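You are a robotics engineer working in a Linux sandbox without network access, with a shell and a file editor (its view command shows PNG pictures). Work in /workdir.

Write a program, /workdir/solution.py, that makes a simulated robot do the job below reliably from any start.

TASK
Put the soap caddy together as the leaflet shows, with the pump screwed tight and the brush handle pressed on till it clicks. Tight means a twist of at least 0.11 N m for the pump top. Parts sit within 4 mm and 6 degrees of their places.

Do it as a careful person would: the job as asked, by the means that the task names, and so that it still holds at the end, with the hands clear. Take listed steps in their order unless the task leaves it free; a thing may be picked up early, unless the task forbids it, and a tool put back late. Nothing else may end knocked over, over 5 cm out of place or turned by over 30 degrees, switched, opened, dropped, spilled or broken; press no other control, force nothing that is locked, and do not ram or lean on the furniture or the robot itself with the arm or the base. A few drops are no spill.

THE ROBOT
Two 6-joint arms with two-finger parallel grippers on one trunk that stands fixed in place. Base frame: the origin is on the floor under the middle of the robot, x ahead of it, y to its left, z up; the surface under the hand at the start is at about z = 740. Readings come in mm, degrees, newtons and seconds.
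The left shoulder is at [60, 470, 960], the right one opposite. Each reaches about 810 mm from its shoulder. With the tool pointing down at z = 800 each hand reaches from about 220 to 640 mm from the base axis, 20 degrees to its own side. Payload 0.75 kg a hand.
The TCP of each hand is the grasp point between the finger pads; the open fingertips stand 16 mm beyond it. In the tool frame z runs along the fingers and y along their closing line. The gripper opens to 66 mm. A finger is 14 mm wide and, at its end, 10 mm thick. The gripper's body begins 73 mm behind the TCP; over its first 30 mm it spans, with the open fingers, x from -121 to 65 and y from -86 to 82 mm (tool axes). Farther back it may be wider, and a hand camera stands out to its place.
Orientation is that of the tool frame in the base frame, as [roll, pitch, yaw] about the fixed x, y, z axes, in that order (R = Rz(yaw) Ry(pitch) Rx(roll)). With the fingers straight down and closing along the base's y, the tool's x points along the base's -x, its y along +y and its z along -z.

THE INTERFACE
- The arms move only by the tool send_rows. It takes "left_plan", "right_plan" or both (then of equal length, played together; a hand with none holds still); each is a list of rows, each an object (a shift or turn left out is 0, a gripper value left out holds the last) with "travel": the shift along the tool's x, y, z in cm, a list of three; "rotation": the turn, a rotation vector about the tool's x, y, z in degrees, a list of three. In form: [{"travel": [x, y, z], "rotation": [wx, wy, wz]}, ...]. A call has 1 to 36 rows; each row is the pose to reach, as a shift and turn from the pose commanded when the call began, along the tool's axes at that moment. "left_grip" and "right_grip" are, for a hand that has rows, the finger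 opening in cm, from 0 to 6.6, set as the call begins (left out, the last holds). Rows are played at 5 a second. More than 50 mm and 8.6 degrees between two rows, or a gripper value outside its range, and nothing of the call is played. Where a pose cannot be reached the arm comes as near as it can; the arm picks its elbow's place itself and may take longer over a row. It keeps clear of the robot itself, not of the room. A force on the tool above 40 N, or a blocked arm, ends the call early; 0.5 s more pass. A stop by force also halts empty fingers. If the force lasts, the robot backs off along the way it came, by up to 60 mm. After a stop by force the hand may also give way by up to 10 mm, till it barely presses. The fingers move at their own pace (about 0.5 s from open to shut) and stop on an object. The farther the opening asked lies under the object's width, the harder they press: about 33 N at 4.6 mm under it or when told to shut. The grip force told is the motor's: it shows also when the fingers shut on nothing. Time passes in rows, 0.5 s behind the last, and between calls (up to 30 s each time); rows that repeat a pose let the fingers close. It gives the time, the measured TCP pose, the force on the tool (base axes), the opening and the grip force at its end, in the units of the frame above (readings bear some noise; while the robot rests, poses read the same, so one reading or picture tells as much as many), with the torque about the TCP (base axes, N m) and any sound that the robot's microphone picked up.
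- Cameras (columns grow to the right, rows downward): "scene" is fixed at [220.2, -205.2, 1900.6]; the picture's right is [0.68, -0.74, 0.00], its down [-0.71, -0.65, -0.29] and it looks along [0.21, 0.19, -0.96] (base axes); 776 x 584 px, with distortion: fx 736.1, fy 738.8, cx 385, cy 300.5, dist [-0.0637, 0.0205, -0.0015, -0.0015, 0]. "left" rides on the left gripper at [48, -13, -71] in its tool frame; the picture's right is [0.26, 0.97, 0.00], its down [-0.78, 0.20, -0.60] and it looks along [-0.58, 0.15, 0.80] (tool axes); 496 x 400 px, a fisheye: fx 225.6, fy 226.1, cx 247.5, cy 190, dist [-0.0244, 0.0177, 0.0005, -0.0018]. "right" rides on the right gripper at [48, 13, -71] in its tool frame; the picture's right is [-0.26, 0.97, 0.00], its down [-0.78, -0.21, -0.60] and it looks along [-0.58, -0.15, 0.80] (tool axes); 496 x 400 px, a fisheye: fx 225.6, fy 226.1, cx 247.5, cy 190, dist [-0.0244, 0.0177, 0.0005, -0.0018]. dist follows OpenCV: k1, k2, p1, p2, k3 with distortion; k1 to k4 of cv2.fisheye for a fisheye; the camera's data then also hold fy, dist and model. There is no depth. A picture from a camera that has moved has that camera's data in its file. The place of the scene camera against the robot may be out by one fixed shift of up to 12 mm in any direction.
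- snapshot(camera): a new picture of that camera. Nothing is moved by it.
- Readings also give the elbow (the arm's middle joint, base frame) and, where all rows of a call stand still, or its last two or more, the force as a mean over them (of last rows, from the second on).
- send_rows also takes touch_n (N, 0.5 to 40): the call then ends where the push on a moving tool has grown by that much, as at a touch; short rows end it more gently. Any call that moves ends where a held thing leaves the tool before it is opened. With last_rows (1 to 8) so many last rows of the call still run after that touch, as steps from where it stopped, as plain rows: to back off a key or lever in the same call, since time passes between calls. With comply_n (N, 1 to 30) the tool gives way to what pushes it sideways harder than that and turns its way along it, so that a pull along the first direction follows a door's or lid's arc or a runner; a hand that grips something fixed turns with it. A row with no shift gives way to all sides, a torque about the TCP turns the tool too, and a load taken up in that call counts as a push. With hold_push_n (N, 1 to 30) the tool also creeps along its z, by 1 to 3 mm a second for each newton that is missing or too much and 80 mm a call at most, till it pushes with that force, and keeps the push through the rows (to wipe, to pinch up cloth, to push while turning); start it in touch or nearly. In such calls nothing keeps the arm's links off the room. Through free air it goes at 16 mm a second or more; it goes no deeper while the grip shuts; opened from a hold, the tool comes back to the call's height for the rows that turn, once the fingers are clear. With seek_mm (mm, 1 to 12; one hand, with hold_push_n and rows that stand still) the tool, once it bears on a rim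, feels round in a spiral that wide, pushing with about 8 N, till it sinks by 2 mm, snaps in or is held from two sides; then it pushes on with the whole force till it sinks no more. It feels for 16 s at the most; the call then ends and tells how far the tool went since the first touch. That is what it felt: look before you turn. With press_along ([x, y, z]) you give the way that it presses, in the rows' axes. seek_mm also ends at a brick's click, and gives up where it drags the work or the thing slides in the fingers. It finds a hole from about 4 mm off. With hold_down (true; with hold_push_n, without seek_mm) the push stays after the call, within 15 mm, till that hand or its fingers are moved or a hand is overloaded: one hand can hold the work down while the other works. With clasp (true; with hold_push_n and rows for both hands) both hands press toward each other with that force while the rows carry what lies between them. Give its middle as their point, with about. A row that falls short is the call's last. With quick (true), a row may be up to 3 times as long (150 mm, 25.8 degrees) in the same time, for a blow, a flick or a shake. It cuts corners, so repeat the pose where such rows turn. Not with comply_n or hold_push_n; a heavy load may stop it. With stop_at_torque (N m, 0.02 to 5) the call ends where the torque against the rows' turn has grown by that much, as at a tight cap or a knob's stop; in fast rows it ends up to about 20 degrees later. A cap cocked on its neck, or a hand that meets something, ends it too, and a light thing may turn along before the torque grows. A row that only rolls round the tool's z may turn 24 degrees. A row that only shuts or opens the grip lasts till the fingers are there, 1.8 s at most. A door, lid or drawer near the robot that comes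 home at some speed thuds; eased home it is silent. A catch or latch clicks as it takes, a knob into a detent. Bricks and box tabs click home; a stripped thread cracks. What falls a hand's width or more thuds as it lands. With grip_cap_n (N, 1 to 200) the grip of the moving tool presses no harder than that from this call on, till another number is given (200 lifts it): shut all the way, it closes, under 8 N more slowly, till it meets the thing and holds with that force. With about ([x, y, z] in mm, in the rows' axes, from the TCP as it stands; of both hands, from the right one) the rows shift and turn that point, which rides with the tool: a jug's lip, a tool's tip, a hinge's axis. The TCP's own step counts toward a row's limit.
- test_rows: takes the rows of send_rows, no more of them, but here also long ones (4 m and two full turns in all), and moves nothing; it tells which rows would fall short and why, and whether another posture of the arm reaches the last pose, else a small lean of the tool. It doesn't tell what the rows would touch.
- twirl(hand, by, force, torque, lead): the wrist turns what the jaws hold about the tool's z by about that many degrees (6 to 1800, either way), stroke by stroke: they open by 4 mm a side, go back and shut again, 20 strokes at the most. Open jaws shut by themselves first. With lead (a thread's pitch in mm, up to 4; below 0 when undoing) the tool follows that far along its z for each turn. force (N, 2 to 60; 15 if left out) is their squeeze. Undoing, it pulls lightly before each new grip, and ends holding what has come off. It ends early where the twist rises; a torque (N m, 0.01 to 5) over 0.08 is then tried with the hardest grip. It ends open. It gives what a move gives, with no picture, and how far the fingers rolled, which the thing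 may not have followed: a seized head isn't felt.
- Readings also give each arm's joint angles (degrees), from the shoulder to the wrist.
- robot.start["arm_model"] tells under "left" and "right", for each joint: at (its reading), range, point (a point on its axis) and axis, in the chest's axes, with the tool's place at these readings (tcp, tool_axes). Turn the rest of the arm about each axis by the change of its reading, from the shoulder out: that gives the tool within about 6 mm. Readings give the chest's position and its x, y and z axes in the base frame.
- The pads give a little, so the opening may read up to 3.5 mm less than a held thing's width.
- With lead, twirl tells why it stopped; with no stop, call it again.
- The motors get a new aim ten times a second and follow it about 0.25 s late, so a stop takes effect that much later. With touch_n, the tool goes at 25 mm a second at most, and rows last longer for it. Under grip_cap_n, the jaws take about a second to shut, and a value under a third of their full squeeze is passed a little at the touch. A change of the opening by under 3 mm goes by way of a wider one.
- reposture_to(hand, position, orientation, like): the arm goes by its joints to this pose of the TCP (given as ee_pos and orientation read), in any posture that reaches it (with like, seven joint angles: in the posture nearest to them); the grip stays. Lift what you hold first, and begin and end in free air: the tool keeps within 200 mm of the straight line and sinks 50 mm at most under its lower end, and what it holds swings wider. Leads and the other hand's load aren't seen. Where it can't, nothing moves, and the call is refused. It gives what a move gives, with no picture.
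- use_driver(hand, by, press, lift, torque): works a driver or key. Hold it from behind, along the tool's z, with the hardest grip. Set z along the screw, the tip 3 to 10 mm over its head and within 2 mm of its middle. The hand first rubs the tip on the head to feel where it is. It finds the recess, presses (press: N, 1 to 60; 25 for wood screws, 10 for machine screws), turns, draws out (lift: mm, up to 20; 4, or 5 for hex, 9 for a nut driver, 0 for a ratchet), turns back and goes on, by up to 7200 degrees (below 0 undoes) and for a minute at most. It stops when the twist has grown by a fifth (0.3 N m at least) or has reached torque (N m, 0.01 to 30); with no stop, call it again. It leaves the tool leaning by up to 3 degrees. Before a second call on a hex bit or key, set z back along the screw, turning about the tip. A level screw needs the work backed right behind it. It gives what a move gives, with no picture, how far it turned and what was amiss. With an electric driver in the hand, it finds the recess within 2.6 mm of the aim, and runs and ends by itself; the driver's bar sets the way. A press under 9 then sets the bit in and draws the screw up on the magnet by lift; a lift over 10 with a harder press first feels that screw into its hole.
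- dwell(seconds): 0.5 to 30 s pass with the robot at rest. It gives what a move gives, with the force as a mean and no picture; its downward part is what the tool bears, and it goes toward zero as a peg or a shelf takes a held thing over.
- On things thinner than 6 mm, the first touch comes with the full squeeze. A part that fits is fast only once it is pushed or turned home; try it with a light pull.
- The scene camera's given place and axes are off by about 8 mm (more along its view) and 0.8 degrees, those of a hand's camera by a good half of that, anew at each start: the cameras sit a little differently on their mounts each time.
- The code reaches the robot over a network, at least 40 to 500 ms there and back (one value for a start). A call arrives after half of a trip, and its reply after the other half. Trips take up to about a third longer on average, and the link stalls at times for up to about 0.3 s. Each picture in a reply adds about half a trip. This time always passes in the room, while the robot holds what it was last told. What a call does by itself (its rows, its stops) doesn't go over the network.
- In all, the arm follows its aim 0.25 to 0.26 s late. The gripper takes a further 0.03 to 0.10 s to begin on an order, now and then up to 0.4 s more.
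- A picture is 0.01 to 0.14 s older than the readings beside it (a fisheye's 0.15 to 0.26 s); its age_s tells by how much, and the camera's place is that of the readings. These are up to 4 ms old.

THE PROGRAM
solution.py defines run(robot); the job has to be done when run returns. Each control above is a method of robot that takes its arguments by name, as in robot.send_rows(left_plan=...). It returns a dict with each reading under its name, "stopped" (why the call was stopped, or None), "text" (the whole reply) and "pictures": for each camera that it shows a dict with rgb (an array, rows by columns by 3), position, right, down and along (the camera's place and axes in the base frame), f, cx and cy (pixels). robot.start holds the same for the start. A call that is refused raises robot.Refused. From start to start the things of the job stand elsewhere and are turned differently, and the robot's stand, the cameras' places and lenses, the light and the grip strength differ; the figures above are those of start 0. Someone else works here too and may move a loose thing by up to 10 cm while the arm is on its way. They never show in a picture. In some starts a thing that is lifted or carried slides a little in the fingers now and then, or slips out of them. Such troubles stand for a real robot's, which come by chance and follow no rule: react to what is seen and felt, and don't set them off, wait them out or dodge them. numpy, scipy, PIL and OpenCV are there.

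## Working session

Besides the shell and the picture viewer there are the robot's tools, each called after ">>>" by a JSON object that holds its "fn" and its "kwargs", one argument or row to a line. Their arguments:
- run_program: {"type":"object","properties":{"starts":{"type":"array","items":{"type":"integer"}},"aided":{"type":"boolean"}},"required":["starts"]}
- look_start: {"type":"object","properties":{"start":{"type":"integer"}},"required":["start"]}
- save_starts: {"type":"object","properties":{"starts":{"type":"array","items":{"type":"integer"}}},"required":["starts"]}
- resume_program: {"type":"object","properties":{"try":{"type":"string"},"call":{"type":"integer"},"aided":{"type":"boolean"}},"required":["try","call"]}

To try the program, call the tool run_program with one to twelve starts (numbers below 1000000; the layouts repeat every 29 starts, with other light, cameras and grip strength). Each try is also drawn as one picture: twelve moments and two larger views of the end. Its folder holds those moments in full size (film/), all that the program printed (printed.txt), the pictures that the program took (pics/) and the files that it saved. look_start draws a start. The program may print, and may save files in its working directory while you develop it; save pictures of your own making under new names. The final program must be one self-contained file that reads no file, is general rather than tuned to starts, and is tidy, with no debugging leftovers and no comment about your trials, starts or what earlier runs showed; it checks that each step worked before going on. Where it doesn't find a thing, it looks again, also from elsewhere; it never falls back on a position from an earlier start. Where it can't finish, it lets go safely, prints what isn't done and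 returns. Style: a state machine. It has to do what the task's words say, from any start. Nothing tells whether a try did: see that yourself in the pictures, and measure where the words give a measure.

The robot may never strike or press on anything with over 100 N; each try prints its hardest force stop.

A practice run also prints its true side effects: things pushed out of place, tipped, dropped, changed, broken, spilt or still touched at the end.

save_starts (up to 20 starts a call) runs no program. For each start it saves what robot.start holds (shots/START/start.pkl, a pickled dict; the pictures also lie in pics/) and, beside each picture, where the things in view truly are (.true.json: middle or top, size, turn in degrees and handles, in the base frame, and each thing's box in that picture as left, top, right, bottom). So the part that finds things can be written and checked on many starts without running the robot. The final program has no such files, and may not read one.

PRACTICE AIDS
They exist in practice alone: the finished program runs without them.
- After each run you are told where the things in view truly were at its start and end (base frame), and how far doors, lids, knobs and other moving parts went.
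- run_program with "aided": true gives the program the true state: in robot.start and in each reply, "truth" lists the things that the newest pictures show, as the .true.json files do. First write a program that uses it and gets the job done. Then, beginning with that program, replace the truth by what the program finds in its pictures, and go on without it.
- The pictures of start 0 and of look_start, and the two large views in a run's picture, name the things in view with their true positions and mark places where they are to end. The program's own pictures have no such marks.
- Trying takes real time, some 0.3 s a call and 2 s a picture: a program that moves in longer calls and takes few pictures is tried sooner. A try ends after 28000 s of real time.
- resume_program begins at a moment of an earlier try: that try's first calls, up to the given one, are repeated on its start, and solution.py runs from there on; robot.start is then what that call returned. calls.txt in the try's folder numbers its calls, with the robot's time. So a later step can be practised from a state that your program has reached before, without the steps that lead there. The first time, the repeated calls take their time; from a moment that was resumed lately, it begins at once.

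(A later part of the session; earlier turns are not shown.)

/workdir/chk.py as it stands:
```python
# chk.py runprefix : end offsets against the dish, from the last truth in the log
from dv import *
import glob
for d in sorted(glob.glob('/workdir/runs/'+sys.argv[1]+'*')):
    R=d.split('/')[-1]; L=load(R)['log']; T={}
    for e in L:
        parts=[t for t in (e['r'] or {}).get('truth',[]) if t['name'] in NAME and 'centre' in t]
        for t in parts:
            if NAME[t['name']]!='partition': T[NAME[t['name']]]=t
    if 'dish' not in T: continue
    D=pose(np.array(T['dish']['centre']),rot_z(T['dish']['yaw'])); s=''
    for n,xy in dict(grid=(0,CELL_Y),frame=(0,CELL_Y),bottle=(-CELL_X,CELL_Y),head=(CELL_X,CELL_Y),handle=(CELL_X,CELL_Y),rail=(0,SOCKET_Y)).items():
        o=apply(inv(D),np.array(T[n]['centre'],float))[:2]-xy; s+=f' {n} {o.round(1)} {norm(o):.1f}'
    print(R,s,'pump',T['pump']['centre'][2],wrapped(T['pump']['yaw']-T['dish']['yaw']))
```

```bash
cd /workdir; export OMP_NUM_THREADS=1 OPENBLAS_NUM_THREADS=1; python chk.py 043 2>&1 | cut -c1-250; grep -H twists runs/043_start*/trace.txt | cut -c1-260
```

```text
043_start191  grid [-0.8  0.9] 1.2 frame [-0.8  0.9] 1.2 bottle [-1.2  1.6] 2.0 head [-0.3  0.1] 0.4 handle [-0.3  0.1] 0.4 rail [0.3 1.8] 1.8 pump 847.0 3.0
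043_start192  grid [-1.  -0.1] 1.0 frame [ 0.  -0.2] 0.2 bottle [1.2 1.4] 1.9 head [ 0.  -1.1] 1.1 handle [ 0.  -1.1] 1.1 rail [ 0.1 -0.9] 0.9 pump 847.0 1.0
043_start193  grid [-0.8 -0.1] 0.8 frame [-0.8 -0.1] 0.8 bottle [0.8 0.7] 1.1 head [0.7 0.1] 0.7 handle [0.7 0.1] 0.7 rail [ 0.4 -0.2] 0.4 pump 847.0 0.0
043_start194  grid [-1.  -1.1] 1.5 frame [-1.  -0.1] 1.0 bottle [-0.4 -2.1] 2.1 head [206.4  92.9] 226.3 handle [ 78.4 109.9] 135.0 rail [-242.    -8.2] 242.1 pump 859.0 162.0
043_start195  grid [-1.  -0.1] 1.0 frame [ 0.  -0.1] 0.1 bottle [-0.4 -1.1] 1.2 head [0.4 0.9] 1.0 handle [0.4 0.9] 1.0 rail [0.  0.8] 0.8 pump 848.0 1.0
043_start196  grid [ 0.2 -0.1] 0.3 frame [-0.7 -1.1] 1.3 bottle [-1.1 -2.4] 2.6 head [0.7 0.1] 0.7 handle [0.7 0.1] 0.7 rail [ 0.4 -0.2] 0.4 pump 848.0 2.0
043_start197  grid [ 0.2 -0.1] 0.3 frame [-0.8 -0.2] 0.8 bottle [1.5 0.8] 1.7 head [-0.2  1. ] 1.0 handle [-0.2  1. ] 1.0 rail [-0.2 -0.1] 0.2 pump 847.0 2.0
043_start198  grid [ 0.2 -0.1] 0.3 frame [-0.8 -0.1] 0.8 bottle [-1.2  1.6] 2.0 head [-1.3 -0.9] 1.6 handle [-1.3 -0.9] 1.6 rail [ 0.4 -0.2] 0.4 pump 847.0 0.0
043_start199  grid [-0.2 -0.1] 0.3 frame [-0.1  0.9] 0.9 bottle [1.2 0.9] 1.5 head [0.5 0.7] 0.8 handle [0.5 0.7] 0.8 rail [-0.8  0. ] 0.8 pump 847.0 2.0
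043_start200  grid [-0.2 -0.1] 0.3 frame [-0.2 -0.1] 0.3 bottle [ 0.1 -0. ] 0.1 head [-1.5  0.8] 1.7 handle [-1.5  0.8] 1.7 rail [0.5 2.9] 3.0 pump 847.0 3.0
runs/043_start191/trace.txt:  twists [0.06, 0.07, 0.04] [-0.1, 0.6, -1.8] [  0.3   0.2  46.4   0.3  -0.2 -90.2]
runs/043_start191/trace.txt:  twists [0.09, 0.05, 0.07] [2.6, -3.2, -1.3] [ 0.4  0.1 44.4 -0.3 -0.5 89.4]
runs/043_start191/trace.txt:  twists [0.04, 0.04, 0.0] [0.1, -0.3, -1.5] [  0.2   0.4  43.4   0.3  -0.1 -88.8]
runs/043_start191/trace.txt:  twists [0.03, 0.06, 0.01] [0.0, -0.3, -1.8] [ 0.2  0.1 41.9 -0.1 -0.2 90.8]
runs/043_start191/trace.txt:  twists [0.03, 0.05, 0.07] [0.3, 0.2, -2.1] [  0.2   0.4  40.6   0.3  -0.1 -87.5]
runs/043_start191/trace.txt:  twists [0.06, 0.02, 0.19] [0.7, -0.8, -2.5] [ 0.3 -0.2 38.4 -0.2 -0.3 93.7]
runs/043_start191/trace.txt:  twists [0.18, 0.16, 0.22] [0.6, -1.3, -3.1] [ -0.2   2.4  38.6   0.2  -0.1 -72.5]
runs/043_start191/trace.txt:  twists [0.25, 0.14, 0.16] [1.4, -0.7, -1.5] [  0.8  -1.7  38.5  -0.3   0.1 117.7]
runs/043_start192/trace.txt:  twists [0.04, 0.04, 0.09] [1.3, -0.9, -2.3] [   0.3    0.2   45.8    0.4   -0.1 -101.5]
runs/043_start192/trace.txt:  twists [0.02, 0.05, 0.03] [0.3, -1.7, -2.4] [ 0.3 -0.  43.7 -0.1 -0.3 78. ]
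runs/043_start192/trace.txt:  twists [0.07, 0.1, 0.02] [0.1, -0.8, -2.8] [   0.2    0.    42.2    0.2   -0.2 -101.1]
runs/043_start192/trace.txt:  twists [0.06, 0.03, 0.07] [0.6, -0.2, -2.8] [ 0.3  0.1 40.6 -0.1 -0.2 77.5]
runs/043_start192/trace.txt:  twists [0.06, 0.06, 0.06] [1.3, -1.7, -1.6] [   0.2    0.1   39.4    0.2   -0.1 -100.9]
runs/043_start192/trace.txt:  twists [0.09, 0.05, 0.18] [0.5, -0.6, -3.1] [ 0.2 -0.1 37.8 -0.1 -0.1 79.1]
runs/043_start192/trace.txt:  twists [0.21, 0.27, 0.32] [-0.1, -0.8, -2.5] [  0.5   1.9  37.8   0.2  -0.3 -89.7]
runs/043_start193/trace.txt:  twists [0.02, 0.1, 0.07] [0.5, -0.4, -2.4] [  0.3  -0.3  46.   -0.2   0.3 157.4]
runs/043_start193/trace.txt:  twists [0.02, 0.08, 0.04] [-0.9, 0.2, -2.8] [  0.3  -0.5  43.4  -0.4  -0.3 -23.9]
runs/043_start193/trace.txt:  twists [0.08, 0.02, 0.08] [0.2, -0.5, -2.5] [  0.2  -0.3  42.2  -0.2   0.3 157.3]
runs/043_start193/trace.txt:  twists [0.04, 0.05, 0.08] [-0.5, -0.2, -2.3] [  0.1  -0.4  40.3  -0.3  -0.1 -23.8]
runs/043_start193/trace.txt:  twists [0.06, 0.11, 0.07] [0.5, -0.7, -2.4] [  0.1  -0.2  37.5  -0.    0.1 157.3]
runs/043_start193/trace.txt:  twists [0.05, 0.06, 0.18] [0.4, -0.6, -2.6] [  0.1  -0.3  36.8  -0.1  -0.  -24.5]
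runs/043_start193/trace.txt:  twists [0.24, 0.18, 0.22] [-0.3, 0.7, -3.4] [  1.6  -0.8  36.4  -0.7   0.4 167. ]
runs/043_start195/trace.txt:  twists [-0.01, 0.04, 0.02] [6.2, 7.4, 0.1] [   0.4    0.    45.8   -0.2   -0.1 -158.3]
runs/043_start195/trace.txt:  twists [0.06, 0.07, 0.04] [0.4, 0.5, -2.5] [-1.8 -1.2 44.9 -0.4  0.1 32.9]
runs/043_start195/trace.txt:  twists [0.06, 0.03, 0.01] [0.8, 1.5, -2.1] [  -0.1    0.1   43.1   -0.2    0.1 -146.4]
runs/043_start195/trace.txt:  twists [0.03, 0.0, 0.04] [5.2, 7.4, 0.5] [-0.6 -0.6 42.4 -0.3  0.1 37.6]
runs/043_start195/trace.txt:  twists [0.05, 0.01, 0.02] [1.2, 2.8, -1.7] [   0.     0.1   40.5   -0.2    0.2 -141.5]
runs/043_start195/trace.txt:  twists [0.12, 0.11, 0.21] [5.5, 7.6, 1.0] [-1.2 -1.7 40.3 -0.3  0.3 50.7]
runs/043_start195/trace.txt:  twists [0.29, 0.17, 0.18] [3.6, 4.9, -0.8] [   1.1    1.6   39.9    0.     0.  -118.1]
runs/043_start196/trace.txt:  twists [0.03, 0.04, 0.02] [0.6, -0.4, -2.8] [ -0.2  -0.3  45.8  -0.4  -0.  -61.2]
runs/043_start196/trace.txt:  twists [-0.05, 0.03, 0.02] [0.3, -1.3, -1.9] [  0.1  -0.3  44.6  -0.1   0.2 120.2]
runs/043_start196/trace.txt:  twists [0.01, 0.07, 0.01] [0.3, -1.1, -3.3] [ -0.3   0.1  42.5  -0.4  -0.  -58.2]
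runs/043_start196/trace.txt:  twists [0.01, 0.06, -0.05] [1.3, -2.1, -2.8] [  0.1  -0.1  41.5  -0.1  -0.  122.8]
runs/043_start196/trace.txt:  twists [0.0, 0.0, 0.01] [1.1, -0.9, -2.2] [ -0.3  -0.2  39.2  -0.5   0.  -57. ]
runs/043_start196/trace.txt:  twists [0.04, 0.12, 0.19] [1.1, -1.5, -2.0] [  0.8  -1.3  39.4   0.2   0.  132.5]
runs/043_start196/trace.txt:  twists [0.09, 0.2, 0.12] [-0.6, -0.7, -2.0] [ -1.3   0.7  39.4  -0.3   0.3 -39.4]
runs/043_start197/trace.txt:  twists [0.03, 0.08, 0.09] [0.4, -0.3, -1.9] [  -0.2    0.1   47.    -0.1    0.2 -164.1]
runs/043_start197/trace.txt:  twists [0.06, 0.05, 0.04] [0.5, -0.6, -2.0] [ 0.2 -0.  45.6 -0.   0.1 14.4]
runs/043_start197/trace.txt:  twists [0.07, 0.04, 0.03] [0.4, -1.6, -1.3] [   0.     0.2   44.4   -0.2    0.3 -164.4]
runs/043_start197/trace.txt:  twists [0.06, 0.05, 0.04] [1.6, -1.6, -2.4] [ 0.1  0.1 42.7  0.1 -0.  15.1]
runs/043_start197/trace.txt:  twists [0.05, 0.04, 0.06] [0.8, -2.2, -1.2] [  -0.1    0.2   41.7   -0.1    0.3 -164.6]
runs/043_start197/trace.txt:  twists [0.06, 0.05, 0.12] [-0.3, -0.3, -3.3] [-0.1 -0.  39.7  0.1 -0.  15.9]
runs/043_start197/trace.txt:  twists [0.21, 0.22, 0.16] [1.1, -1.1, -2.3] [   1.4    0.8   39.2    0.6    0.4 -153.5]
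runs/043_start197/trace.txt:  twists [0.27, 0.18, 0.13] [-0.6, -1.6, -1.1] [-1.8 -1.  38.9  0.   0.2 37.7]
runs/043_start198/trace.txt:  twists [0.02, 0.03, 0.07] [0.0, -0.1, -2.7] [ 0.4  0.4 46.3 -0.1 -0.3 63.6]
runs/043_start198/trace.txt:  twists [0.01, 0.06, 0.04] [0.5, 0.6, -1.9] [   0.    -0.    45.     0.2    0.1 -117.2]
runs/043_start198/trace.txt:  twists [0.07, 0.04, 0.01] [1.1, -0.3, -2.4] [ 0.3  0.2 43.4 -0.2 -0.1 61.7]
runs/043_start198/trace.txt:  twists [0.01, 0.05, 0.05] [-0.2, -0.1, -2.1] [   0.1    0.    42.     0.3    0.  -119. ]
runs/043_start198/trace.txt:  twists [0.08, -0.01, 0.04] [0.3, 0.4, -3.3] [-0.  -0.  40.1 -0.2 -0.1 61.6]
runs/043_start198/trace.txt:  twists [0.06, 0.06, 0.12] [0.7, 0.5, -2.6] [   0.    -0.1   38.7    0.1   -0.1 -119. ]
runs/043_start198/trace.txt:  twists [0.17, 0.15, 0.11] [-0.2, -0.5, -2.1] [-0.  -0.5 38.2 -0.3  0.1 63.9]
runs/043_start198/trace.txt:  twists [0.24, 0.15, 0.1] [0.2, 0.1, -1.8] [   0.9    2.1   38.3    0.6    0.4 -103.1]
runs/043_start198/trace.txt:  twists [0.25, 0.23, 0.14] [-0.9, -0.3, -2.9] [-0.  -1.8 38.2 -0.7  0.4 87.5]
runs/043_start199/trace.txt:  twists [0.01, 0.0, 0.0] [0.2, 0.0, -2.4] [   0.4    0.4   44.5    0.3    0.3 -146.4]
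runs/043_start199/trace.txt:  twists [0.03, 0.03, 0.04] [-0.5, -0.3, -1.9] [ 0.5  0.  43.1 -0.2 -0.4 32.6]
runs/043_start199/trace.txt:  twists [-0.01, 0.02, 0.01] [-0.1, -0.4, -2.9] [   0.5    0.6   41.3    0.3    0.5 -145.3]
runs/043_start199/trace.txt:  twists [-0.04, -0.01, 0.05] [0.6, -0.3, -2.0] [ 0.3 -0.  39.8 -0.1 -0.3 34.4]
runs/043_start199/trace.txt:  twists [0.01, 0.04, -0.04] [0.1, 0.0, -2.3] [   0.2    0.5   38.1    0.2    0.5 -144.1]
runs/043_start199/trace.txt:  twists [0.02, 0.0, 0.12] [-0.3, -0.1, -3.0] [ 0.2 -0.2 37.1 -0.2 -0.2 36.2]
runs/043_start199/trace.txt:  twists [0.16, 0.16, 0.17] [0.5, -0.3, -2.4] [   1.4    1.1   37.6    0.1   -0.  -133.2]
runs/043_start200/trace.txt:  twists [0.02, -0.01, 0.05] [0.4, -0.9, -2.7] [  0.    0.4  47.5   0.4  -0.  -46. ]
runs/043_start200/trace.txt:  twists [0.03, 0.04, -0.01] [0.6, -0.7, -3.2] [  0.3   0.1  46.4  -0.2  -0.3 134.3]
runs/043_start200/trace.txt:  twists [0.03, 0.04, 0.04] [0.6, -1.1, -1.5] [ -0.3   0.8  44.9   0.4  -0.2 -40.9]
runs/043_start200/trace.txt:  twists [0.01, 0.02, 0.01] [0.1, -0.4, -2.2] [  0.    0.4  42.9  -0.   -0.4 138.4]
runs/043_start200/trace.txt:  twists [0.0, 0.07, 0.08] [1.0, -0.6, -2.8] [ -0.8   1.   41.3   0.3   0.  -35.4]
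runs/043_start200/trace.txt:  twists [0.03, 0.02, 0.06] [0.6, -0.7, -2.5] [ -0.2   0.4  39.3   0.   -0.3 142.5]
runs/043_start200/trace.txt:  twists [0.13, 0.13, 0.12] [0.2, -0.6, -2.6] [ -2.    1.4  38.5   0.2   0.  -23.7]
runs/043_start200/trace.txt:  twists [0.18, 0.19, 0.12] [0.8, -1.4, -2.4] [  1.9  -0.4  38.7  -0.5  -0.2 168.7]
runs/043_start200/trace.txt:  twists [0.24, 0.13, 0.19] [0.7, -0.4, -2.0] [-2.6  0.4 38.9  0.2  0.2  2.9]
```

```bash
cd /workdir; ls runs/043_start194 runs/043_start194/ck runs/043_start194/film | head -150; cat ov.py; cat t28.py; cat dv.py
```

```text
runs/043_start194:
calls.txt
ck
film
film.png
first_view.pkl
log.pkl
pics
printed.txt
solution.py
trace.txt

runs/043_start194/ck:
000_survey.pkl
003_calibrate.pkl
017_choose.pkl
018_approach.pkl
024_grip.pkl
026_drag.pkl
031_check.pkl
032_choose.pkl
033_approach.pkl
039_choose.pkl
040_approach.pkl
046_grip.pkl
049_drag.pkl
054_check.pkl
055_choose.pkl
056_approach.pkl
062_grip.pkl
065_drag.pkl
070_check.pkl
071_choose.pkl
072_approach.pkl
079_grip.pkl
082_lift.pkl
084_carry.pkl
085_watch.pkl
086_insert.pkl
094_press.pkl
097_release.pkl
101_check.pkl
103_choose.pkl
104_approach.pkl
111_grip.pkl
116_lift.pkl
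118_carry.pkl
119_watch.pkl
120_insert.pkl
128_press.pkl
131_release.pkl
135_check.pkl
137_choose.pkl
138_approach.pkl
145_grip.pkl
148_lift.pkl
150_carry.pkl
151_watch.pkl
152_insert.pkl
167_press.pkl
170_release.pkl
174_check.pkl
176_choose.pkl
177_approach.pkl
184_grip.pkl
189_lift.pkl
191_carry.pkl
192_watch.pkl
193_insert.pkl
205_press.pkl
208_release.pkl
212_check.pkl
214_choose.pkl
215_approach.pkl
222_grip.pkl
225_lift.pkl
227_carry.pkl
228_watch.pkl
229_insert.pkl
242_press.pkl
245_release.pkl
249_check.pkl
251_choose.pkl
252_approach.pkl
260_grip.pkl
264_lift.pkl
266_carry.pkl
267_watch.pkl
268_insert.pkl
285_press.pkl
288_release.pkl
292_check.pkl
294_recover.pkl
298_choose.pkl
298_seek.pkl
351_choose.pkl
352_approach.pkl
355_recover.pkl
359_choose.pkl
359_seek.pkl
435_finish.pkl
437_zend.pkl

runs/043_start194/film:
00_0s.png
01_74s.png
02_111s.png
03_183s.png
04_265s.png
05_359s.png
06_539s.png
07_682s.png
08_865s.png
09_1017s.png
10_1207s.png
11_1451s.png
# usage: ov.py run ncol scale n n n ... : overlays after each look
from dv import *
R=sys.argv[1]; nc=int(sys.argv[2]); f=float(sys.argv[3]); L=load(R)['log']; ims=[]
for a in sys.argv[4:]:
    when='before' if a.endswith('b') else 'after'; n=int(a.rstrip('br'))
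    w,v=viewof(R,L,n,when)
    im=overlay(w,v,[] if a.endswith('r') else [m for m in w.base if m!='leaflet'],f)
    cv2.putText(im,a,(5,20),0,.7,(255,255,255),2); ims.append(im)
tile(ims,nc)
from dv import *
R=sys.argv[1]; a,b=int(sys.argv[2]),int(sys.argv[3]); nm=sys.argv[4]; h=sys.argv[5]
L=load(R)['log']
for e in L:
    if a<=e['n']<=b:
        r=e['r']; T=[t for t in (r or {}).get('truth',[]) if NAME.get(t['name'])==nm and 'centre' in t]
        print(e['n'],e['name'],e['k'].get('camera',''),r.get('time_s'),r.get(h+'_ee_pos'),r.get(h+'_orientation'),r.get(h+'_gripper_width'),r.get(h+'_wrist_force'),[(v['centre'],v.get('yaw'),v.get('tilt')) for v in T],r.get('heard') or '')
import sys,pickle,json,time
sys.path.insert(0,'/workdir/src')
from b_shape import *
np.set_printoptions(precision=2,suppress=True,linewidth=200)
NAME={'bamboo grid':'grid','brush handle':'handle','brush head':'head','caddy frame':'frame','cloth rail':'rail','drip dish':'dish','parts stand':'stand','pump top':'pump','soap bottle':'bottle','bamboo partition':'partition'}
def campose(p): return pose(p['position'],Rotation.from_matrix(np.array([p['right'],p['down'],p['along']]).T).as_matrix())
def things(s):
    seen={}
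    for c in ['scene','left','right']:
        for t in json.load(open(f'/workdir/shots/{s}/pics/000_{c}.true.json'))['things']:
            if t['name'] in NAME and 'size' in t: seen[(t['name'],tuple(t['centre']))]=t
    return list(seen.values())
def start(s): return pickle.load(open(f'/workdir/shots/{s}/start.pkl','rb'))
from h_job import *
def read_q(r,h):
    q=np.array(r[h+'_joint angles'])[[0,1,3,4,5,6]]*JOINT_SIGN[h]
    p=inverse(h,pose(r[h+'_ee_pos'],Rotation.from_euler('xyz',r[h+'_orientation'],degrees=True).as_matrix()),q)
    return p if p is not None and np.abs(p-q).max()<.5 else q
def feed(w,r):
    for h in HANDS: w.read(h,read_q(r,h),r[h+'_gripper_width'])
def overlay(w,view,names,f=2,crop=None):
    im=cv2.resize(view.cam['rgb'][...,::-1],None,fx=f,fy=f,interpolation=cv2.INTER_CUBIC)
    for n in names:
        e=w.edges(view,n,w.x,3)
        if not e.count: continue
        ok=e.support(np.zeros(6),.6).max(-1)>.25
        for u,m,k in zip((e.uv+.5)*f-.5,e.normal,ok):
            t=np.array([m[1],-m[0]])*1.5; cv2.line(im,tuple(np.round((u-t)*16).astype(int)),tuple(np.round((u+t)*16).astype(int)),(255,255,0) if k else (255,0,255),1,cv2.LINE_AA,4)
    if crop is not None: im=im[int(crop[1]*f):int(crop[3]*f),int(crop[0]*f):int(crop[2]*f)]
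    return im
def tile(ims,nc,out='v/a.png'):
    H=max(i.shape[0] for i in ims); W=max(i.shape[1] for i in ims)
    ims=[cv2.copyMakeBorder(i,0,H-i.shape[0],0,W-i.shape[1],cv2.BORDER_CONSTANT) for i in ims]
    while len(ims)%nc: ims.append(ims[0]*0)
    cv2.imwrite('/workdir/'+out,np.vstack([np.hstack(ims[i:i+nc]) for i in range(0,len(ims),nc)]))
def load(run): return pickle.load(open(f'/workdir/runs/{run}/log.pkl','rb'))
Plan=Leg
def rp(r,h): return pose(r[h+'_ee_pos'],Rotation.from_euler('xyz',r[h+'_orientation'],degrees=True).as_matrix())
SPOTS=[np.array([x,y]) for x in(330,510,690) for y in(-340,-170,0,170,340)]
def truth_err(w,truth):
    o={}
    for t in truth or []:
        n=NAME.get(t['name'])
        if n=='partition' and 'size' in t:
            c=[m for m in('partition 1','partition 2') if m in w.base]
            if c: n=min(c,key=lambda m:norm(apply(w.where(m),SHAPES[m].middle)-t['centre']))
        if n in w.base and 'size' in t: o[n]=apply(w.where(n),SHAPES[n].middle)-t['centre']
    return o
import io
class _U(pickle.Unpickler):
    def persistent_load(s,n):
        if n.startswith('view:'): v=View.__new__(View); v.__dict__=_U(open(n[5:],'rb')).load(); return v
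        return globals().get(n)
def undump(b):
    o=_U(io.BytesIO(b)).load()
    for w in (o,getattr(o[0],'world',None) if isinstance(o,tuple) else None):
        if isinstance(w,World): w.x=w.x
    return o
def ck(run,n):
    import glob
    f=sorted(glob.glob(f'/workdir/runs/{run}/ck/{n}*'))[-1]
    return undump(open(f,'rb').read())[0]
def picfile(run,L,n):
    import glob
    ns=[e['n'] for e in L if e['name']=='snapshot']; k=ns.index(n)-len(ns)
    return [f for f in sorted(glob.glob(f'/workdir/runs/{run}/pics/*.png')) if '/000_' not in f][k]
def viewof(run,L,n,when='after'):
    e=[e for e in L if e['n']==n][0]; c=e['k']['camera']; cam=dict(e['r']['pictures'][c]); cam['rgb']=cv2.imread(picfile(run,L,n))[...,::-1].copy()
    w=undump(e[when]); return w,w.view(c,cam)
```

```bash
cd /workdir; cat src/h_job.py
```

```text
from g_arm import *
# ---------------------------------------------------------------- the job

TABLE_SPOTS = [np.array([x, y]) for x in (330, 510, 690) for y in (-340, -170, 0, 170, 340)]
TABLE_GRID = np.stack(np.meshgrid(*(np.arange(low, high, 5) for low, high in zip(*WORKSPACE))), -1)[:, :, 2]
LEAFLET_SPOTS = [np.array([x, y]) for x in (700, 820) for y in (-160, -40, 80, 200)]
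OVERVIEWS = ((400, 190, 960, -35, 0), (420, 90, 930, 25, -20), (400, 170, 920, -90, 15))  # x, y, z, yaw, lean
COLLAR_GRIP, OVER_NOZZLE, PITCH, PUMP_HOME = 76.0, 47.0, 3.0, 41.0
SCREW_PUSH, TIGHT_PUSH, TIGHT_READING, DRAG_PUSH = 21.0, 25.0, 0.15, 8.0
STEP, MOST_LAG = 14.0, 7.0
MOST_TROUBLES, MOST_LEGS, MOST_STROKES = 30, 12, 20


class Stuck(Exception):
    """No way is left to go on with the job."""


class Job:
    """The state machine. Each state is a method that gives the next state, or None at the end.

    survey, calibrate: find the parts and the errors of the arms
    choose, examine:   take up the next step of the leaflet once the last one is seen to be done
    approach, grip, lift, carry, watch, insert, press, release, check: move one part
    drag, put_back:    slide a flat part into reach; set a badly held part down again
    wind, stroke, face: screw the pump tight and turn its nozzle to the front
    centre:            set the finished brush in the middle of its cell
    recover, seek:     get the hands free after trouble and find what was lost
    inspect, finish:   look the caddy over, clear the hands and tell what isn't done
    """

    def __init__(self, robot):
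        self.rig = Rig(robot)
        self.world, self.planner = self.rig.world, self.rig.planner
        self.todo, self.unfastened, self.hidden = list(PLACES), {"pump", "handle"}, set()
        self.failed, self.legs = [], dict.fromkeys(SHAPES, 0)
        self.name = self.leg = self.origin = self.first_sight = None
        self.troubles = self.clicks = self.nudges = self.strokes = self.tight_strokes = self.inspections = 0

    def run(self, state):
        while state:
            try:
                state = state()
            except Stuck as reason:
                print(f"Giving up: {reason}")
                state = self.finish
            except Exception as trouble:
                print(f"In {state.__name__}: {trouble}"[:160])
                print("  " + __import__("traceback").format_exc()) if not isinstance(trouble, Trouble) else None  # DEV
                self.troubles += 1
                state = self.recover if self.troubles < MOST_TROUBLES else None if state == self.finish else self.finish

    # -- helpers

    @property
    def hand(self):
        return self.leg.hand

    def grip_pose(self):
        """Where the tool is to grip the part."""
        return self.world.where(self.name) @ self.leg.grip.tool

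    def held_grip(self):
        """The grip as it has turned out."""
        return self.leg.grip._replace(tool=inv(self.world.where(self.name)) @ self.world.where(self.hand))

    def goal(self):
        """Where the part is to end; a round one may stay turned as it is."""
        goal = self.planner.goal(self.leg.place)
        if self.leg.place.turns == ROUND:
            return goal @ pose(R=rot_z(heading(goal[:3, :3].T @ self.world.where(self.name)[:3, 0])))
        return goal

    def over(self, goal, height):
        """The tool's pose that holds the part so high over a goal."""
        return shifted(goal, height * UP) @ self.held_grip().tool

    def height(self):
        """How high the part is over its goal."""
        return between(self.goal(), self.world.where(self.name))[2]

    def has_slid(self):
        return norm(between(self.leg.grip.tool, self.held_grip().tool)) > 7

    def clicked(self):
        """Whether the part is the handle, and has been heard to snap onto the head."""
        if self.name == "handle" and self.leg.place.holder and self.rig.clicks > self.clicks:
            self.unfastened.discard("handle")
        return self.name == "handle" and "handle" not in self.unfastened

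    def join_brush(self):
        """Enters the brush as one piece that stands upright where its handle is."""
        handle, floor = self.world.where("handle"), self.planner.goal(PLACES["head"])[2, 3]
        head = pose([*handle[:2, 3], floor], rot_z(heading(handle[:3, 0])))
        self.world.put("head", head, "frame", [1.5, 1.5, 0.3, 0.3, 0.3, 1])
        self.world.put("handle", head @ PLACES["handle"].seat, "head", [0.2, 0.2, 0.3, 0.3, 0.3, 1])

    def look_at_load(self, hand):
        """Looks how a part hangs in the fingers. A pump that rises from the thread brings the bottle along."""
        world, views = self.world, self.rig.views(hand)
        if world.held(hand) == "pump" and norm(self.planner.miss("pump")[:2]) < 40:
            poses = [world.where("pump") @ pose(turns * PITCH * UP) @ inv(PLACES["pump"].seat) for turns in (0, 2.5)]
            if world.adopt(views, "bottle", poses, hand, [2, 1.5, 3, 2, 2, 2], FAIR_FIT):
                world.put("pump", world.where("pump"), "bottle", [1, 1, 1, 1, 1, 5])
        self.rig.observe(views, world.held(hand))

    def sense(self, *names):
        """Looks at the part, and at what takes it if that is named."""
        return self.rig.look((self.hand, other(self.hand))[:2 if self.leg.place.holder else 1], *filter(None, names), self.name)

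    def jolt(self):
        """Allows for what takes the part having shifted in its own guides."""
        holder = self.leg.place.holder
        if holder in PLACES and holder in self.world.base:
            self.world.loosen(holder, np.array([1, 1, 0.1, 0.3, 0.3, 0.3]) * PLACES[holder].play / 4)

    def lower(self, top, bottom):
        """Lowers the part step by step, and stops if it lags behind."""
        for height in np.linspace(top, bottom, 1 + int(np.ceil((top - bottom) / STEP)))[1:]:
            self.rig.line(self.hand, self.over(self.goal(), height), 4, touching=True)
            print("  lowered", round(height, 1), self.planner.miss(self.name))  # DEV
            if self.height() > max(height + MOST_LAG, 4):
                raise Trouble(f"the {self.name} catches")

    def wanted(self):
        """The lost parts, but for those that may still come to light as others are cleared away before their turn."""
        return [name for name in self.world.lost if name not in self.hidden or name in self.todo[:1]]

    def take_stock(self):
        """Lists the steps that aren't done, as far as is known."""
        seated = [name for name in PLACES if self.world.root(name) not in HANDS and name in self.world.known() and self.planner.seated(name)]
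        for name in seated:
            if self.world.holder[name] != PLACES[name].holder:
                self.planner.settle(name)
        self.todo = [name for name in PLACES if name not in seated or name in self.unfastened]

    def review(self, scene):
        """Follows the things on the table that the scene camera doesn't see in their places any more."""
        world = self.world
        for name in world.known():
            if world.holder[name] is None and name != "leaflet" and world.shows(scene, name):
                share = world.fit(scene, name)[0]
                print("   review", name, round(share, 2)) if share < 0.7 else None  # DEV
                if share < GOOD_FIT and world.find(scene, name, [apply(world.where(name), SHAPES[name].middle)[:2]], 130, 0.8):
                    print(f"The {name} has moved.")

    def overviews(self):
        """Takes pictures of the table with each hand's camera from a few sides, one at a time."""
        for hand, side in zip(HANDS, (1, -1)):
            for x, y, z, yaw, lean in OVERVIEWS:
                self.rig.park(other(hand))
                self.rig.travel(hand, inverse(hand, pose((x, side * y, z), rot_z(side * yaw) @ rot_y(lean) @ DOWN)))
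                yield from self.rig.views(hand)
        self.rig.park(*HANDS)

    def look_closely(self, name, M, scene, shun, least):
        """Searches for a part around a pose with the hands' cameras. Gives whether that share of its edges was found."""
        views = self.rig.look_around(name, M, shun)
        self.rig.observe(views)
        return self.world.search_around([scene] + views, name, M, least)

    def fallen_home(self, name):
        """The place of a part that was lost over it, in a list that is empty otherwise."""
        if name not in PLACES or name not in self.world.base or PLACES[name].holder not in self.world.known():
            return []
        goal = self.planner.goal(PLACES[name])
        return [goal] if norm(between(goal, self.world.where(name))[:2]) < 60 else []

    def plan(self):
        """The next leg for the part, or for one that lies on it."""
        world, planner, name = self.world, self.planner, self.name
        toll = 3 + 2 * self.legs[name]
        if world.holder[name] in HANDS:
            moves = Moves(planner, name, self.failed)
            return (moves.best(toll) if name == self.todo[0] else moves.detour()) or moves.aside()
        above = [(SHAPES[name], shifted(world.where(name), 10 * UP))]
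        for n in self.todo[1:]:
            if n in world.known() and world.holder[n] is None and world.where(n)[2, 3] > world.where(name)[2, 3] + 4 \
                    and clearance(above, [(SHAPES[n], world.where(n))], 3) < 3:
                self.name = n
                return Moves(planner, n, self.failed).detour()
        leg = Moves(planner, name, self.failed).best(toll)
        if name == PARTITIONS[0] and all(world.holder[n] == "stand" for n in PARTITIONS):
            world.swap(*PARTITIONS)
            swapped = Moves(planner, name, self.failed).best(toll)
            if swapped and (not leg or swapped.cost < leg.cost):
                return swapped
            world.swap(*PARTITIONS)
        return leg

    # -- states: finding the parts

    def survey(self):
        rig, world = self.rig, self.world
        for hand in HANDS:
            rig.play(hand, eased([world.joints(hand), self.planner.home[hand]], hand, 30), **{f"{hand}_grip": WIDE / 10})
        scene, = rig.views("scene")
        world.find(scene, "leaflet", LEAFLET_SPOTS, 75, 0.8)
        for name in RESTS:
            if name not in ("leaflet", *PARTITIONS) and not world.find(scene, name, TABLE_SPOTS, 95, 0.72):
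                world.lost.append(name)
        self.first_sight = scene, world.parts()
        corners = np.vstack([self.planner.area * 0.2 + 0.8 * self.planner.area.mean(0)]
                            + [apply(M, shape.corners)[:, :2] for shape, M in world.parts(["leaflet"])])
        self.planner.area = np.array([corners.min(0), corners.max(0)])
        return self.calibrate

    def calibrate(self):
        """Shows each hand's camera the table, which tells how its arm's readings are off."""
        mounted = dict.fromkeys(HANDS, False)
        for view in self.overviews():
            mounted[view.camera] = mounted[view.camera] or self.world.find_fingers(view)
            self.rig.observe([view])
        return self.choose

    def seek(self):
        """Searches for a lost part with the scene camera, then with the hands' cameras, and looks closely at the likeliest spots."""
        rig, world = self.rig, self.world
        self.name = name = self.wanted()[0]
        rig.park(*HANDS)
        scene, = views = rig.views("scene")
        self.review(scene)
        last, shun = [], []

        def confirmed(guesses, least=SURE_FIT):
            return any(self.look_closely(name, M, scene, shun, least) for M in distinct(name, guesses, 12))

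        if name in world.base:
            scene.discount(*self.first_sight)
            last = [world.where(name)]
        first = world.sighted(scene, name, TABLE_SPOTS) + self.fallen_home(name)
        if confirmed(first + (world.hunt(views, name, *WORKSPACE, 5)[:2] + last if last else [])):
            return self.choose
        for view in self.overviews():
            rig.observe([view])
            views.append(view)
            if confirmed(world.sighted(view, name, TABLE_SPOTS)):
                return self.choose
        leads = [resting(name, RESTS[name][0][0], spot[:2], 0) for spot in itertools.islice(world.leads(views, name, TABLE_GRID), 8)]
        if confirmed(last + leads + first + world.hunt(views, name, *WORKSPACE, 5)[:2], GOOD_FIT):
            return self.choose
        if last or name not in self.todo[1:]:
            raise Stuck(f"the {name} isn't to be found")
        self.hidden.add(name)
        return self.choose

    # -- states: moving a part

    def choose(self):
        world, planner = self.world, self.planner
        if not self.wanted():
            self.take_stock()
        if self.wanted():
            return self.seek
        if not self.todo:
            return self.inspect
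        held = world.held("left") or world.held("right")
        self.name, self.leg = held or self.todo[0], None
        if self.name == "pump" and not held and planner.seated("pump"):
            return self.wind
        if self.name == "frame" and world.riders("frame"):
            raise Stuck("the frame has shifted with parts in it")
        if not held:
            self.review(*self.rig.views("scene"))
        for planner.cramped in (False, True):
            self.leg = self.plan()
            if self.leg:
                break
        self.legs[self.name] += 1 if self.leg else 3
        if self.legs[self.name] > MOST_LEGS:
            raise Stuck(f"no way is left to move the {self.name}")
        return self.examine if not self.leg else self.carry if held else self.approach

    def examine(self):
        """Looks closely at a part that seems out of reach."""
        self.world.loosen(self.name, [3, 3, 1, 2, 2, 3])
        self.rig.observe(self.rig.look_around(self.name, self.world.where(self.name), []), self.name)
        return self.choose

    def approach(self):
        """Brings the hand before the part, looking at it from above, from the standoff and from close by."""
        rig, world, name, hand, grip = self.rig, self.world, self.name, self.hand, self.leg.grip
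        planned = world.where(name)
        world.loosen(name, [1.5, 1.5, 0.3, 0.3, 0.3, 1])
        rig.park(other(hand))
        for distance, height in ((STANDOFF, 60), (STANDOFF, 0), (sunk(name, grip) + 8, 0)):
            M = backed(self.grip_pose(), distance)
            q = inverse(hand, M)
            if height:
                q = None if q is None or world.holder[name] in HANDS else self.planner.raised(hand, q, height)
                if q is None or clearance(arm_things(hand, q, WIDE)[:3], self.planner.obstacles(), 10) < 10:
                    continue
                rig.travel(hand, q, WIDE)
            elif distance == STANDOFF:
                rig.travel(hand, q, grip.opening)
            else:
                rig.line(hand, M)
            rig.look([hand], name)
            if unlike(name, planned, world.where(name)) > 15:
                print(f"The {name} has moved.")
< truncated lines 300-352 >
...(self):
        self.rig.line(self.hand, self.over(self.origin, 0), 6, touching=True)
        self.leg = self.leg._replace(place=Place(None, self.origin))
        return self.release

    def carry(self):
        rig, place, hand = self.rig, self.leg.place, self.hand
        rig.make_room(other(hand))
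        q = inverse(hand, self.over(self.planner.goal(place), 0 if self.leg.then else place.entry + HOVER))
        rig.travel(hand, q if q is None or self.leg.then else self.planner.raised(hand, q, 25))
        self.world.loosen(self.name, [2, 0.3, 3, 2, 4.5, 0.5])
        if self.leg.then:
            rig.look([hand], self.name)
            self.leg = self.leg.then
            return self.approach
        return self.watch if place.holder else self.insert

    def watch(self):
        """The free hand takes a place from which it sees the part go in."""
        world, place, hand, watcher = self.world, self.leg.place, self.hand, other(self.hand)
        goal = self.planner.goal(place)
        poses = [self.over(goal, h) for h in (*place.gates, 0, place.entry + HOVER)] + [backed(self.over(goal, 0), STANDOFF)]
        postures = [q for q in (inverse(hand, M) for M in poses) if q is not None] + [world.joints(hand)]
        keep_off = [thing for q in postures for thing in arm_things(hand, q, self.leg.grip.opening)[:3]]
        keep_off.append((SHAPES[self.name], world.where(self.name)))
        subjects = [(SHAPES[self.name], shifted(goal, (place.gates[-1] + 4) * UP)), (SHAPES[place.holder], world.where(place.holder))]
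        shun = []
        for _ in range(3):
            q = self.planner.viewpoint(watcher, subjects, goal[:3, 3] + place.entry * UP, keep_off, shun)
            if q is None or self.planner.route(watcher, q, WIDE):
                break
            shun.append(q)
        self.rig.travel(watcher, self.planner.home[watcher] if q is None or len(shun) == 3 else q, WIDE)
        return self.insert

    def insert(self):
        """Lines the part up over each of its guides in turn and lowers it through them."""
        rig, name, hand, place = self.rig, self.name, self.hand, self.leg.place
        self.sense(place.holder)
        if self.has_slid():
            return self.choose
        rig.travel(hand, inverse(hand, self.over(self.planner.goal(place), place.entry + HOVER - 4)))
        for gate, below in zip(place.gates, (*(g + 5 for g in place.gates[1:]), 0)):
            foot = apply(inv(self.held_grip().tool), (place.entry - gate) * UP)
            rig.arrive(hand, self.over(self.goal(), gate + 5), foot, -UP, 1.5, 1)
            if name not in self.sense():
                raise Trouble(f"the {name} isn't to be seen")
            if self.has_slid():
                raise Trouble(f"the {name} has slid in the fingers")
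            print("  hover", self.planner.miss(name), np.sqrt(np.diag(self.world.doubt(name, (0, 0, 0), place.holder))))  # DEV
            rig.arrive(hand, self.over(self.goal(), gate + 3), foot, -UP, 0.6, 4)
            print("  settled", self.planner.miss(name))  # DEV
            self.lower(gate, max(gate - STEP, -4))
            if gate - STEP > below:
                self.lower(gate - STEP, below)
        if not place.gates:
            rig.line(hand, self.over(self.goal(), 0), 6, touching=True)
        return self.press

    def press(self):
        """Presses the part home; the handle has to click."""
        rig, world, name, hand, place = self.rig, self.world, self.name, self.hand, self.leg.place
        for push in (place.push, place.push + 7):
            if not self.clicked():
                rig.press(hand, shifted(world.where(hand), -UP), push, inv(self.held_grip().tool)[:3, 3])
            if place.holder is None or self.clicked():
                return self.release
            world.loosen(name, [0.5, 0.3, 0.5, 0.5, 1, 0.5])
            self.jolt()
            rig.look((hand, other(hand)))
            print("  pressed", self.planner.miss(name), rig.reading[hand + "_wrist_force"], rig.clicks)  # DEV
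            if name != "handle" and self.planner.seated(name):
                return self.release
        raise Trouble(f"the {name} doesn't go home")

    def release(self):
        world, name = self.world, self.name
        self.rig.relax(self.hand)
        world.put(name, world.where(name), self.leg.place.holder, [1, 1, 0.7, 1, 1, 1])
        if self.clicked():
            self.join_brush()
        elif name == "grid" and self.planner.seated(name):
            self.planner.settle(name)
        self.rig.withdraw(self.hand, self.leg.grip.opening)
        return self.check

    def check(self):
        """Looks how the part has come to rest. The brush is gripped again if it stands off the middle of its cell."""
        self.jolt()
        self.sense()
        print("  placed", self.name, self.planner.miss(self.name))  # DEV
        if self.clicked():
            self.join_brush()
            print("  brush", self.planner.off_centre("head"))  # DEV
            return self.grip if 1.5 + 0.4 * self.nudges < norm(self.planner.off_centre("head")) < 8 else self.choose
        if self.planner.seated(self.name):
            self.planner.settle(self.name)
        if self.name == "pump":
            self.tight_strokes = 0
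        return self.choose

    def centre(self):
        """Lifts the brush a little and sets it down in the middle of its cell."""
        rig, world, hand = self.rig, self.world, self.hand
        self.nudges += 1
        world.put("head", world.where("handle") @ inv(PLACES["handle"].seat), "frame", [1] * 6)
        end = shifted(world.where(hand), self.planner.off_centre("head"))
        rig.arrive(hand, shifted(end, 2.5 * UP), FINGERTIP, -UP, 0.5)
        rig.line(hand, end, 3, touching=True)
        return self.release

    # -- states: screwing the pump on

    def over_collar(self, hand, height, roll):
        """The posture with the tool so high over where it grips the pump's collar, and the wrist at that roll.

        The tool leans if that spares the arm: freely high up, and down there only if it has to.
        """
        tips = apply(self.world.where("pump"), (COLLAR_GRIP + height) * UP - FINGERTIP)
        axis = unit(np.cross(tips - SHOULDER[hand], UP))
        postures = {lean: inverse(hand, pose(tips, from_vector(lean * axis) @ DOWN) @ pose(-FINGERTIP)) for lean in np.arange(5 + height / 6)}
        q = postures[min(postures, key=lambda lean: (strain(postures[lean]) + lean * (0.2 if height else 2), -lean))]
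        return None if q is None else np.r_[q[:5], roll]

    def first_roll(self):
        """The roll that has the nozzle between the fingers, with the wrist wound back."""
        tool = forward(self.hand, self.over_collar(self.hand, 0, 0))
        return np.clip(heading(tool[:3, :3].T @ self.world.where("pump")[:3, 1]) % 180 - 180, -155, -25)

    def askew(self):
        """The turn, in the way that tightens, and the shift that would set the bottle and its pump right."""
        turn = (heading(self.world.where("pump")[:3, 0]) - heading(self.world.where("dish")[:3, 0]) + 20) % 360 - 20
        return turn, self.planner.off_centre("bottle")

    def along_pump(self, heights, roll, pace, **options):
        """Takes the tool through those heights over the collar."""
        way = [self.over_collar(self.hand, height, roll) for height in heights]
        if any(q is None for q in way):
            raise Trouble(f"the {self.hand} arm doesn't reach the pump")
        self.rig.play(self.hand, eased([self.world.joints(self.hand)] + way, self.hand, pace), **options)
        M = forward(self.hand, way[-1])
        if abs(self.world.where(self.hand)[2, 3] - M[2, 3]) > 9:
            raise Trouble(f"the {self.hand} hand catches on the pump")
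        return M

    def take_collar(self):
        rig, hand = self.rig, self.hand
        M = self.along_pump((OVER_NOZZLE, OVER_NOZZLE / 2, 0), self.first_roll(), 34, **{f"{hand}_grip": self.leg.grip.opening / 10})
        rig.arrive(hand, M, np.zeros(3), -UP, 2.0)
        if abs(rig.fingers(hand, 0) - self.leg.grip.width) > 4:
            raise Trouble("the fingers missed the pump's collar")

    def leave_collar(self, turned, sunk):
        rig, world, hand = self.rig, self.world, self.hand
        pump = inv(world.where("bottle")) @ world.where("pump")
        on_thread = pose((pump[2, 3] - sunk) * UP, rot_z(heading(pump[:3, 0]) - turned))
        world.put("pump", world.where("bottle") @ on_thread, "bottle", [0.3, 0.3, 1.5, 0.5, 0.5, 6])
        world.loosen("bottle", [1.3, 1.3, 0.1, 0.1, 0.1, 0.1])
        rig.relax(hand)
        rig.fingers(hand, self.leg.grip.opening)
        self.along_pump((OVER_NOZZLE / 2, OVER_NOZZLE), world.joints(hand)[5], 12)
        rig.look([hand], "pump")

    def wind(self):
        """Brings the nearer hand over the pump."""
        hand = min(HANDS, key=lambda hand: norm(SHOULDER[hand] - self.world.where("pump")[:3, 3]))
        if self.over_collar(hand, 0, 0) is None:
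            raise Stuck("no hand gets over the pump")
        self.leg = Leg(0, hand, Grip(I4, 29.0, 48.0, 0), PLACES["pump"])
        self.rig.park(other(hand))
        self.rig.travel(hand, self.over_collar(hand, OVER_NOZZLE, self.first_roll()), WIDE)
        self.rig.look([hand], "pump")
        return self.stroke if self.tight_strokes < 2 else self.face

    def stroke(self):
        """Half a turn of the pump. The hand bears down, so that the bottle stands still till the thread is tight."""
        rig, world, hand = self.rig, self.world, self.hand
        self.strokes += 1
        if self.strokes > MOST_STROKES:
            raise Stuck("the pump doesn't get tight")
        self.take_collar()
        start, twists, push = world.joints(hand), [], TIGHT_PUSH if self.tight_strokes else SCREW_PUSH
        down = (rig.posture(hand, shifted(world.where(hand), -PITCH / 2 * UP)) - start) * [1, 1, 1, 1, 1, 0]
        for rows in np.array_split(np.linspace(0, 1, 24), 3):
            rig.play(hand, start + rows[:, None] * (down + [0, 0, 0, 0, 0, 180]), True, push * np.minimum(0.4 + 10 * rows, 1), np.zeros(3))
            twists.append(rig.reading[f"{hand}_moment"][2])
        stiff = np.mean(twists[1:]) > TIGHT_READING
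        self.leave_collar(180, 0 if stiff else PITCH / 2)
        height = between(world.where("bottle"), world.where("pump"))[2]
        print("  twists", twists, rig.reading[hand + "_wrist_force"], between(world.where("bottle"), world.where("pump")))  # DEV
        if height < PUMP_HOME:
            self.tight_strokes += 1 if stiff else 0.4
        return self.stroke if self.tight_strokes < 2 else self.face

    def face(self):
        """Turns the bottle by its pump till the nozzle points to the front, and sets it in the middle of its cell."""
        rig, world, hand = self.rig, self.world, self.hand
        for tries in range(6):
            turn, off = self.askew()
            print("  face", turn, off)  # DEV
            if abs(turn) < 3 and norm(off) < 1.4 + 0.4 * tries:
                break
            self.take_collar()
            turn = min(turn, 160 - world.joints(hand)[5])
            end = rig.posture(hand, shifted(world.where(hand), off))
            rig.play(hand, eased([world.joints(hand), end + [0, 0, 0, 0, 0, turn]], hand, 34), True)
            world.put("bottle", shifted(world.where("bottle"), off), "frame", [1, 1, 0.3, 0.3, 0.3, 1])
            self.leave_collar(turn, 0)
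        self.unfastened.discard("pump")
        return self.choose

    # -- states: trouble and the end

    def let_go(self, hand):
        """Sets down what a hand holds: on a free spot if there is a way to one, else where it is."""
        rig, world, name = self.rig, self.world, self.world.held(hand)
        leg = Moves(self.planner, name, []).aside()
        try:
            if leg:
                rig.travel(hand, inverse(hand, shifted(leg.place.seat, RISE * UP) @ leg.grip.tool))
            drop = next((d for d in range(250) if clearance([(SHAPES[name], shifted(world.where(name), -d * UP))], self.planner.obstacles(), 1) < 1), 0)
            rig.line(hand, shifted(world.where(hand), -(drop + 1) * UP), 6, touching=True)
        finally:
            world.lose(name)
            rig.withdraw(hand, world.opening[hand] + 13)

    def recover(self):
        """Gets the hands clear of whatever they met; a part that has left the fingers is lost."""
        rig, world = self.rig, self.world
        rig.take(rig.robot.dwell(seconds=1))
        if self.leg:
            self.failed.append(self.leg)
            self.jolt()
        for hand in HANDS:
            name = world.held(hand)
            if name and not rig.gripping(hand):
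                world.lose(name)
                rig.withdraw(hand, self.leg.grip.opening if self.leg else WIDE, 40)
            elif name in world.lost:
                self.let_go(hand)
            elif name and self.leg and self.clicked():
                return self.release
            elif name == "pump" and self.leg and self.leg.place.holder and self.planner.seated(name):
                return self.release
            elif name:
                self.rise_clear(hand, name)
            elif self.leg and hand == self.hand and not rig.parked(hand):
                rig.withdraw(hand, max(self.leg.grip.opening, world.opening[hand]), 40)
        return self.choose

    def rise_clear(self, hand, name):
        """Lifts a held part out of what it touches, and looks at it."""
        rig, world = self.rig, self.world
        if clearance([(SHAPES[name], world.where(name))], self.planner.obstacles(), 8) < 8:
            rig.line(hand, forward(hand, self.planner.raised(hand, world.joints(hand), self.planner.rise(name))), 6, touching=True)
        world.loosen(name, [2, 0.5, 2, 1.5, 3, 1.5])
        self.look_at_load(hand)

    def inspect(self):
        """Looks the caddy over; what isn't in its place is done again."""
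        rig, world = self.rig, self.world
        self.inspections += 1
        shown = [name for name in PLACES if name not in ("grid", "head")]
        for name in shown:
            world.loosen(name, [0.7, 0.7, 0.3, 0.5, 0.5, 0.5])
        rig.observe(rig.look_around("bottle", world.where("bottle"), []), *shown)
        turn, off = self.askew()
        if abs(turn) > 5 or norm(off) > 3.5:
            self.unfastened.add("pump")
        self.take_stock()
        print("  inspect", turn, off, {n: self.planner.miss(n) for n in PLACES})  # DEV
        return self.choose if self.todo and self.inspections < 3 else self.finish

    def finish(self):
        for hand in HANDS:
            try:
                if self.world.held(hand):
                    self.let_go(hand)
                self.rig.park(hand)
            except Trouble as trouble:
                print(f"In finish: {trouble}")
        print(f"Not done: {', '.join(self.todo)}." if self.todo else "The soap caddy is together.")


def run(robot):
    job = Job(robot)
    job.run(job.survey)
```

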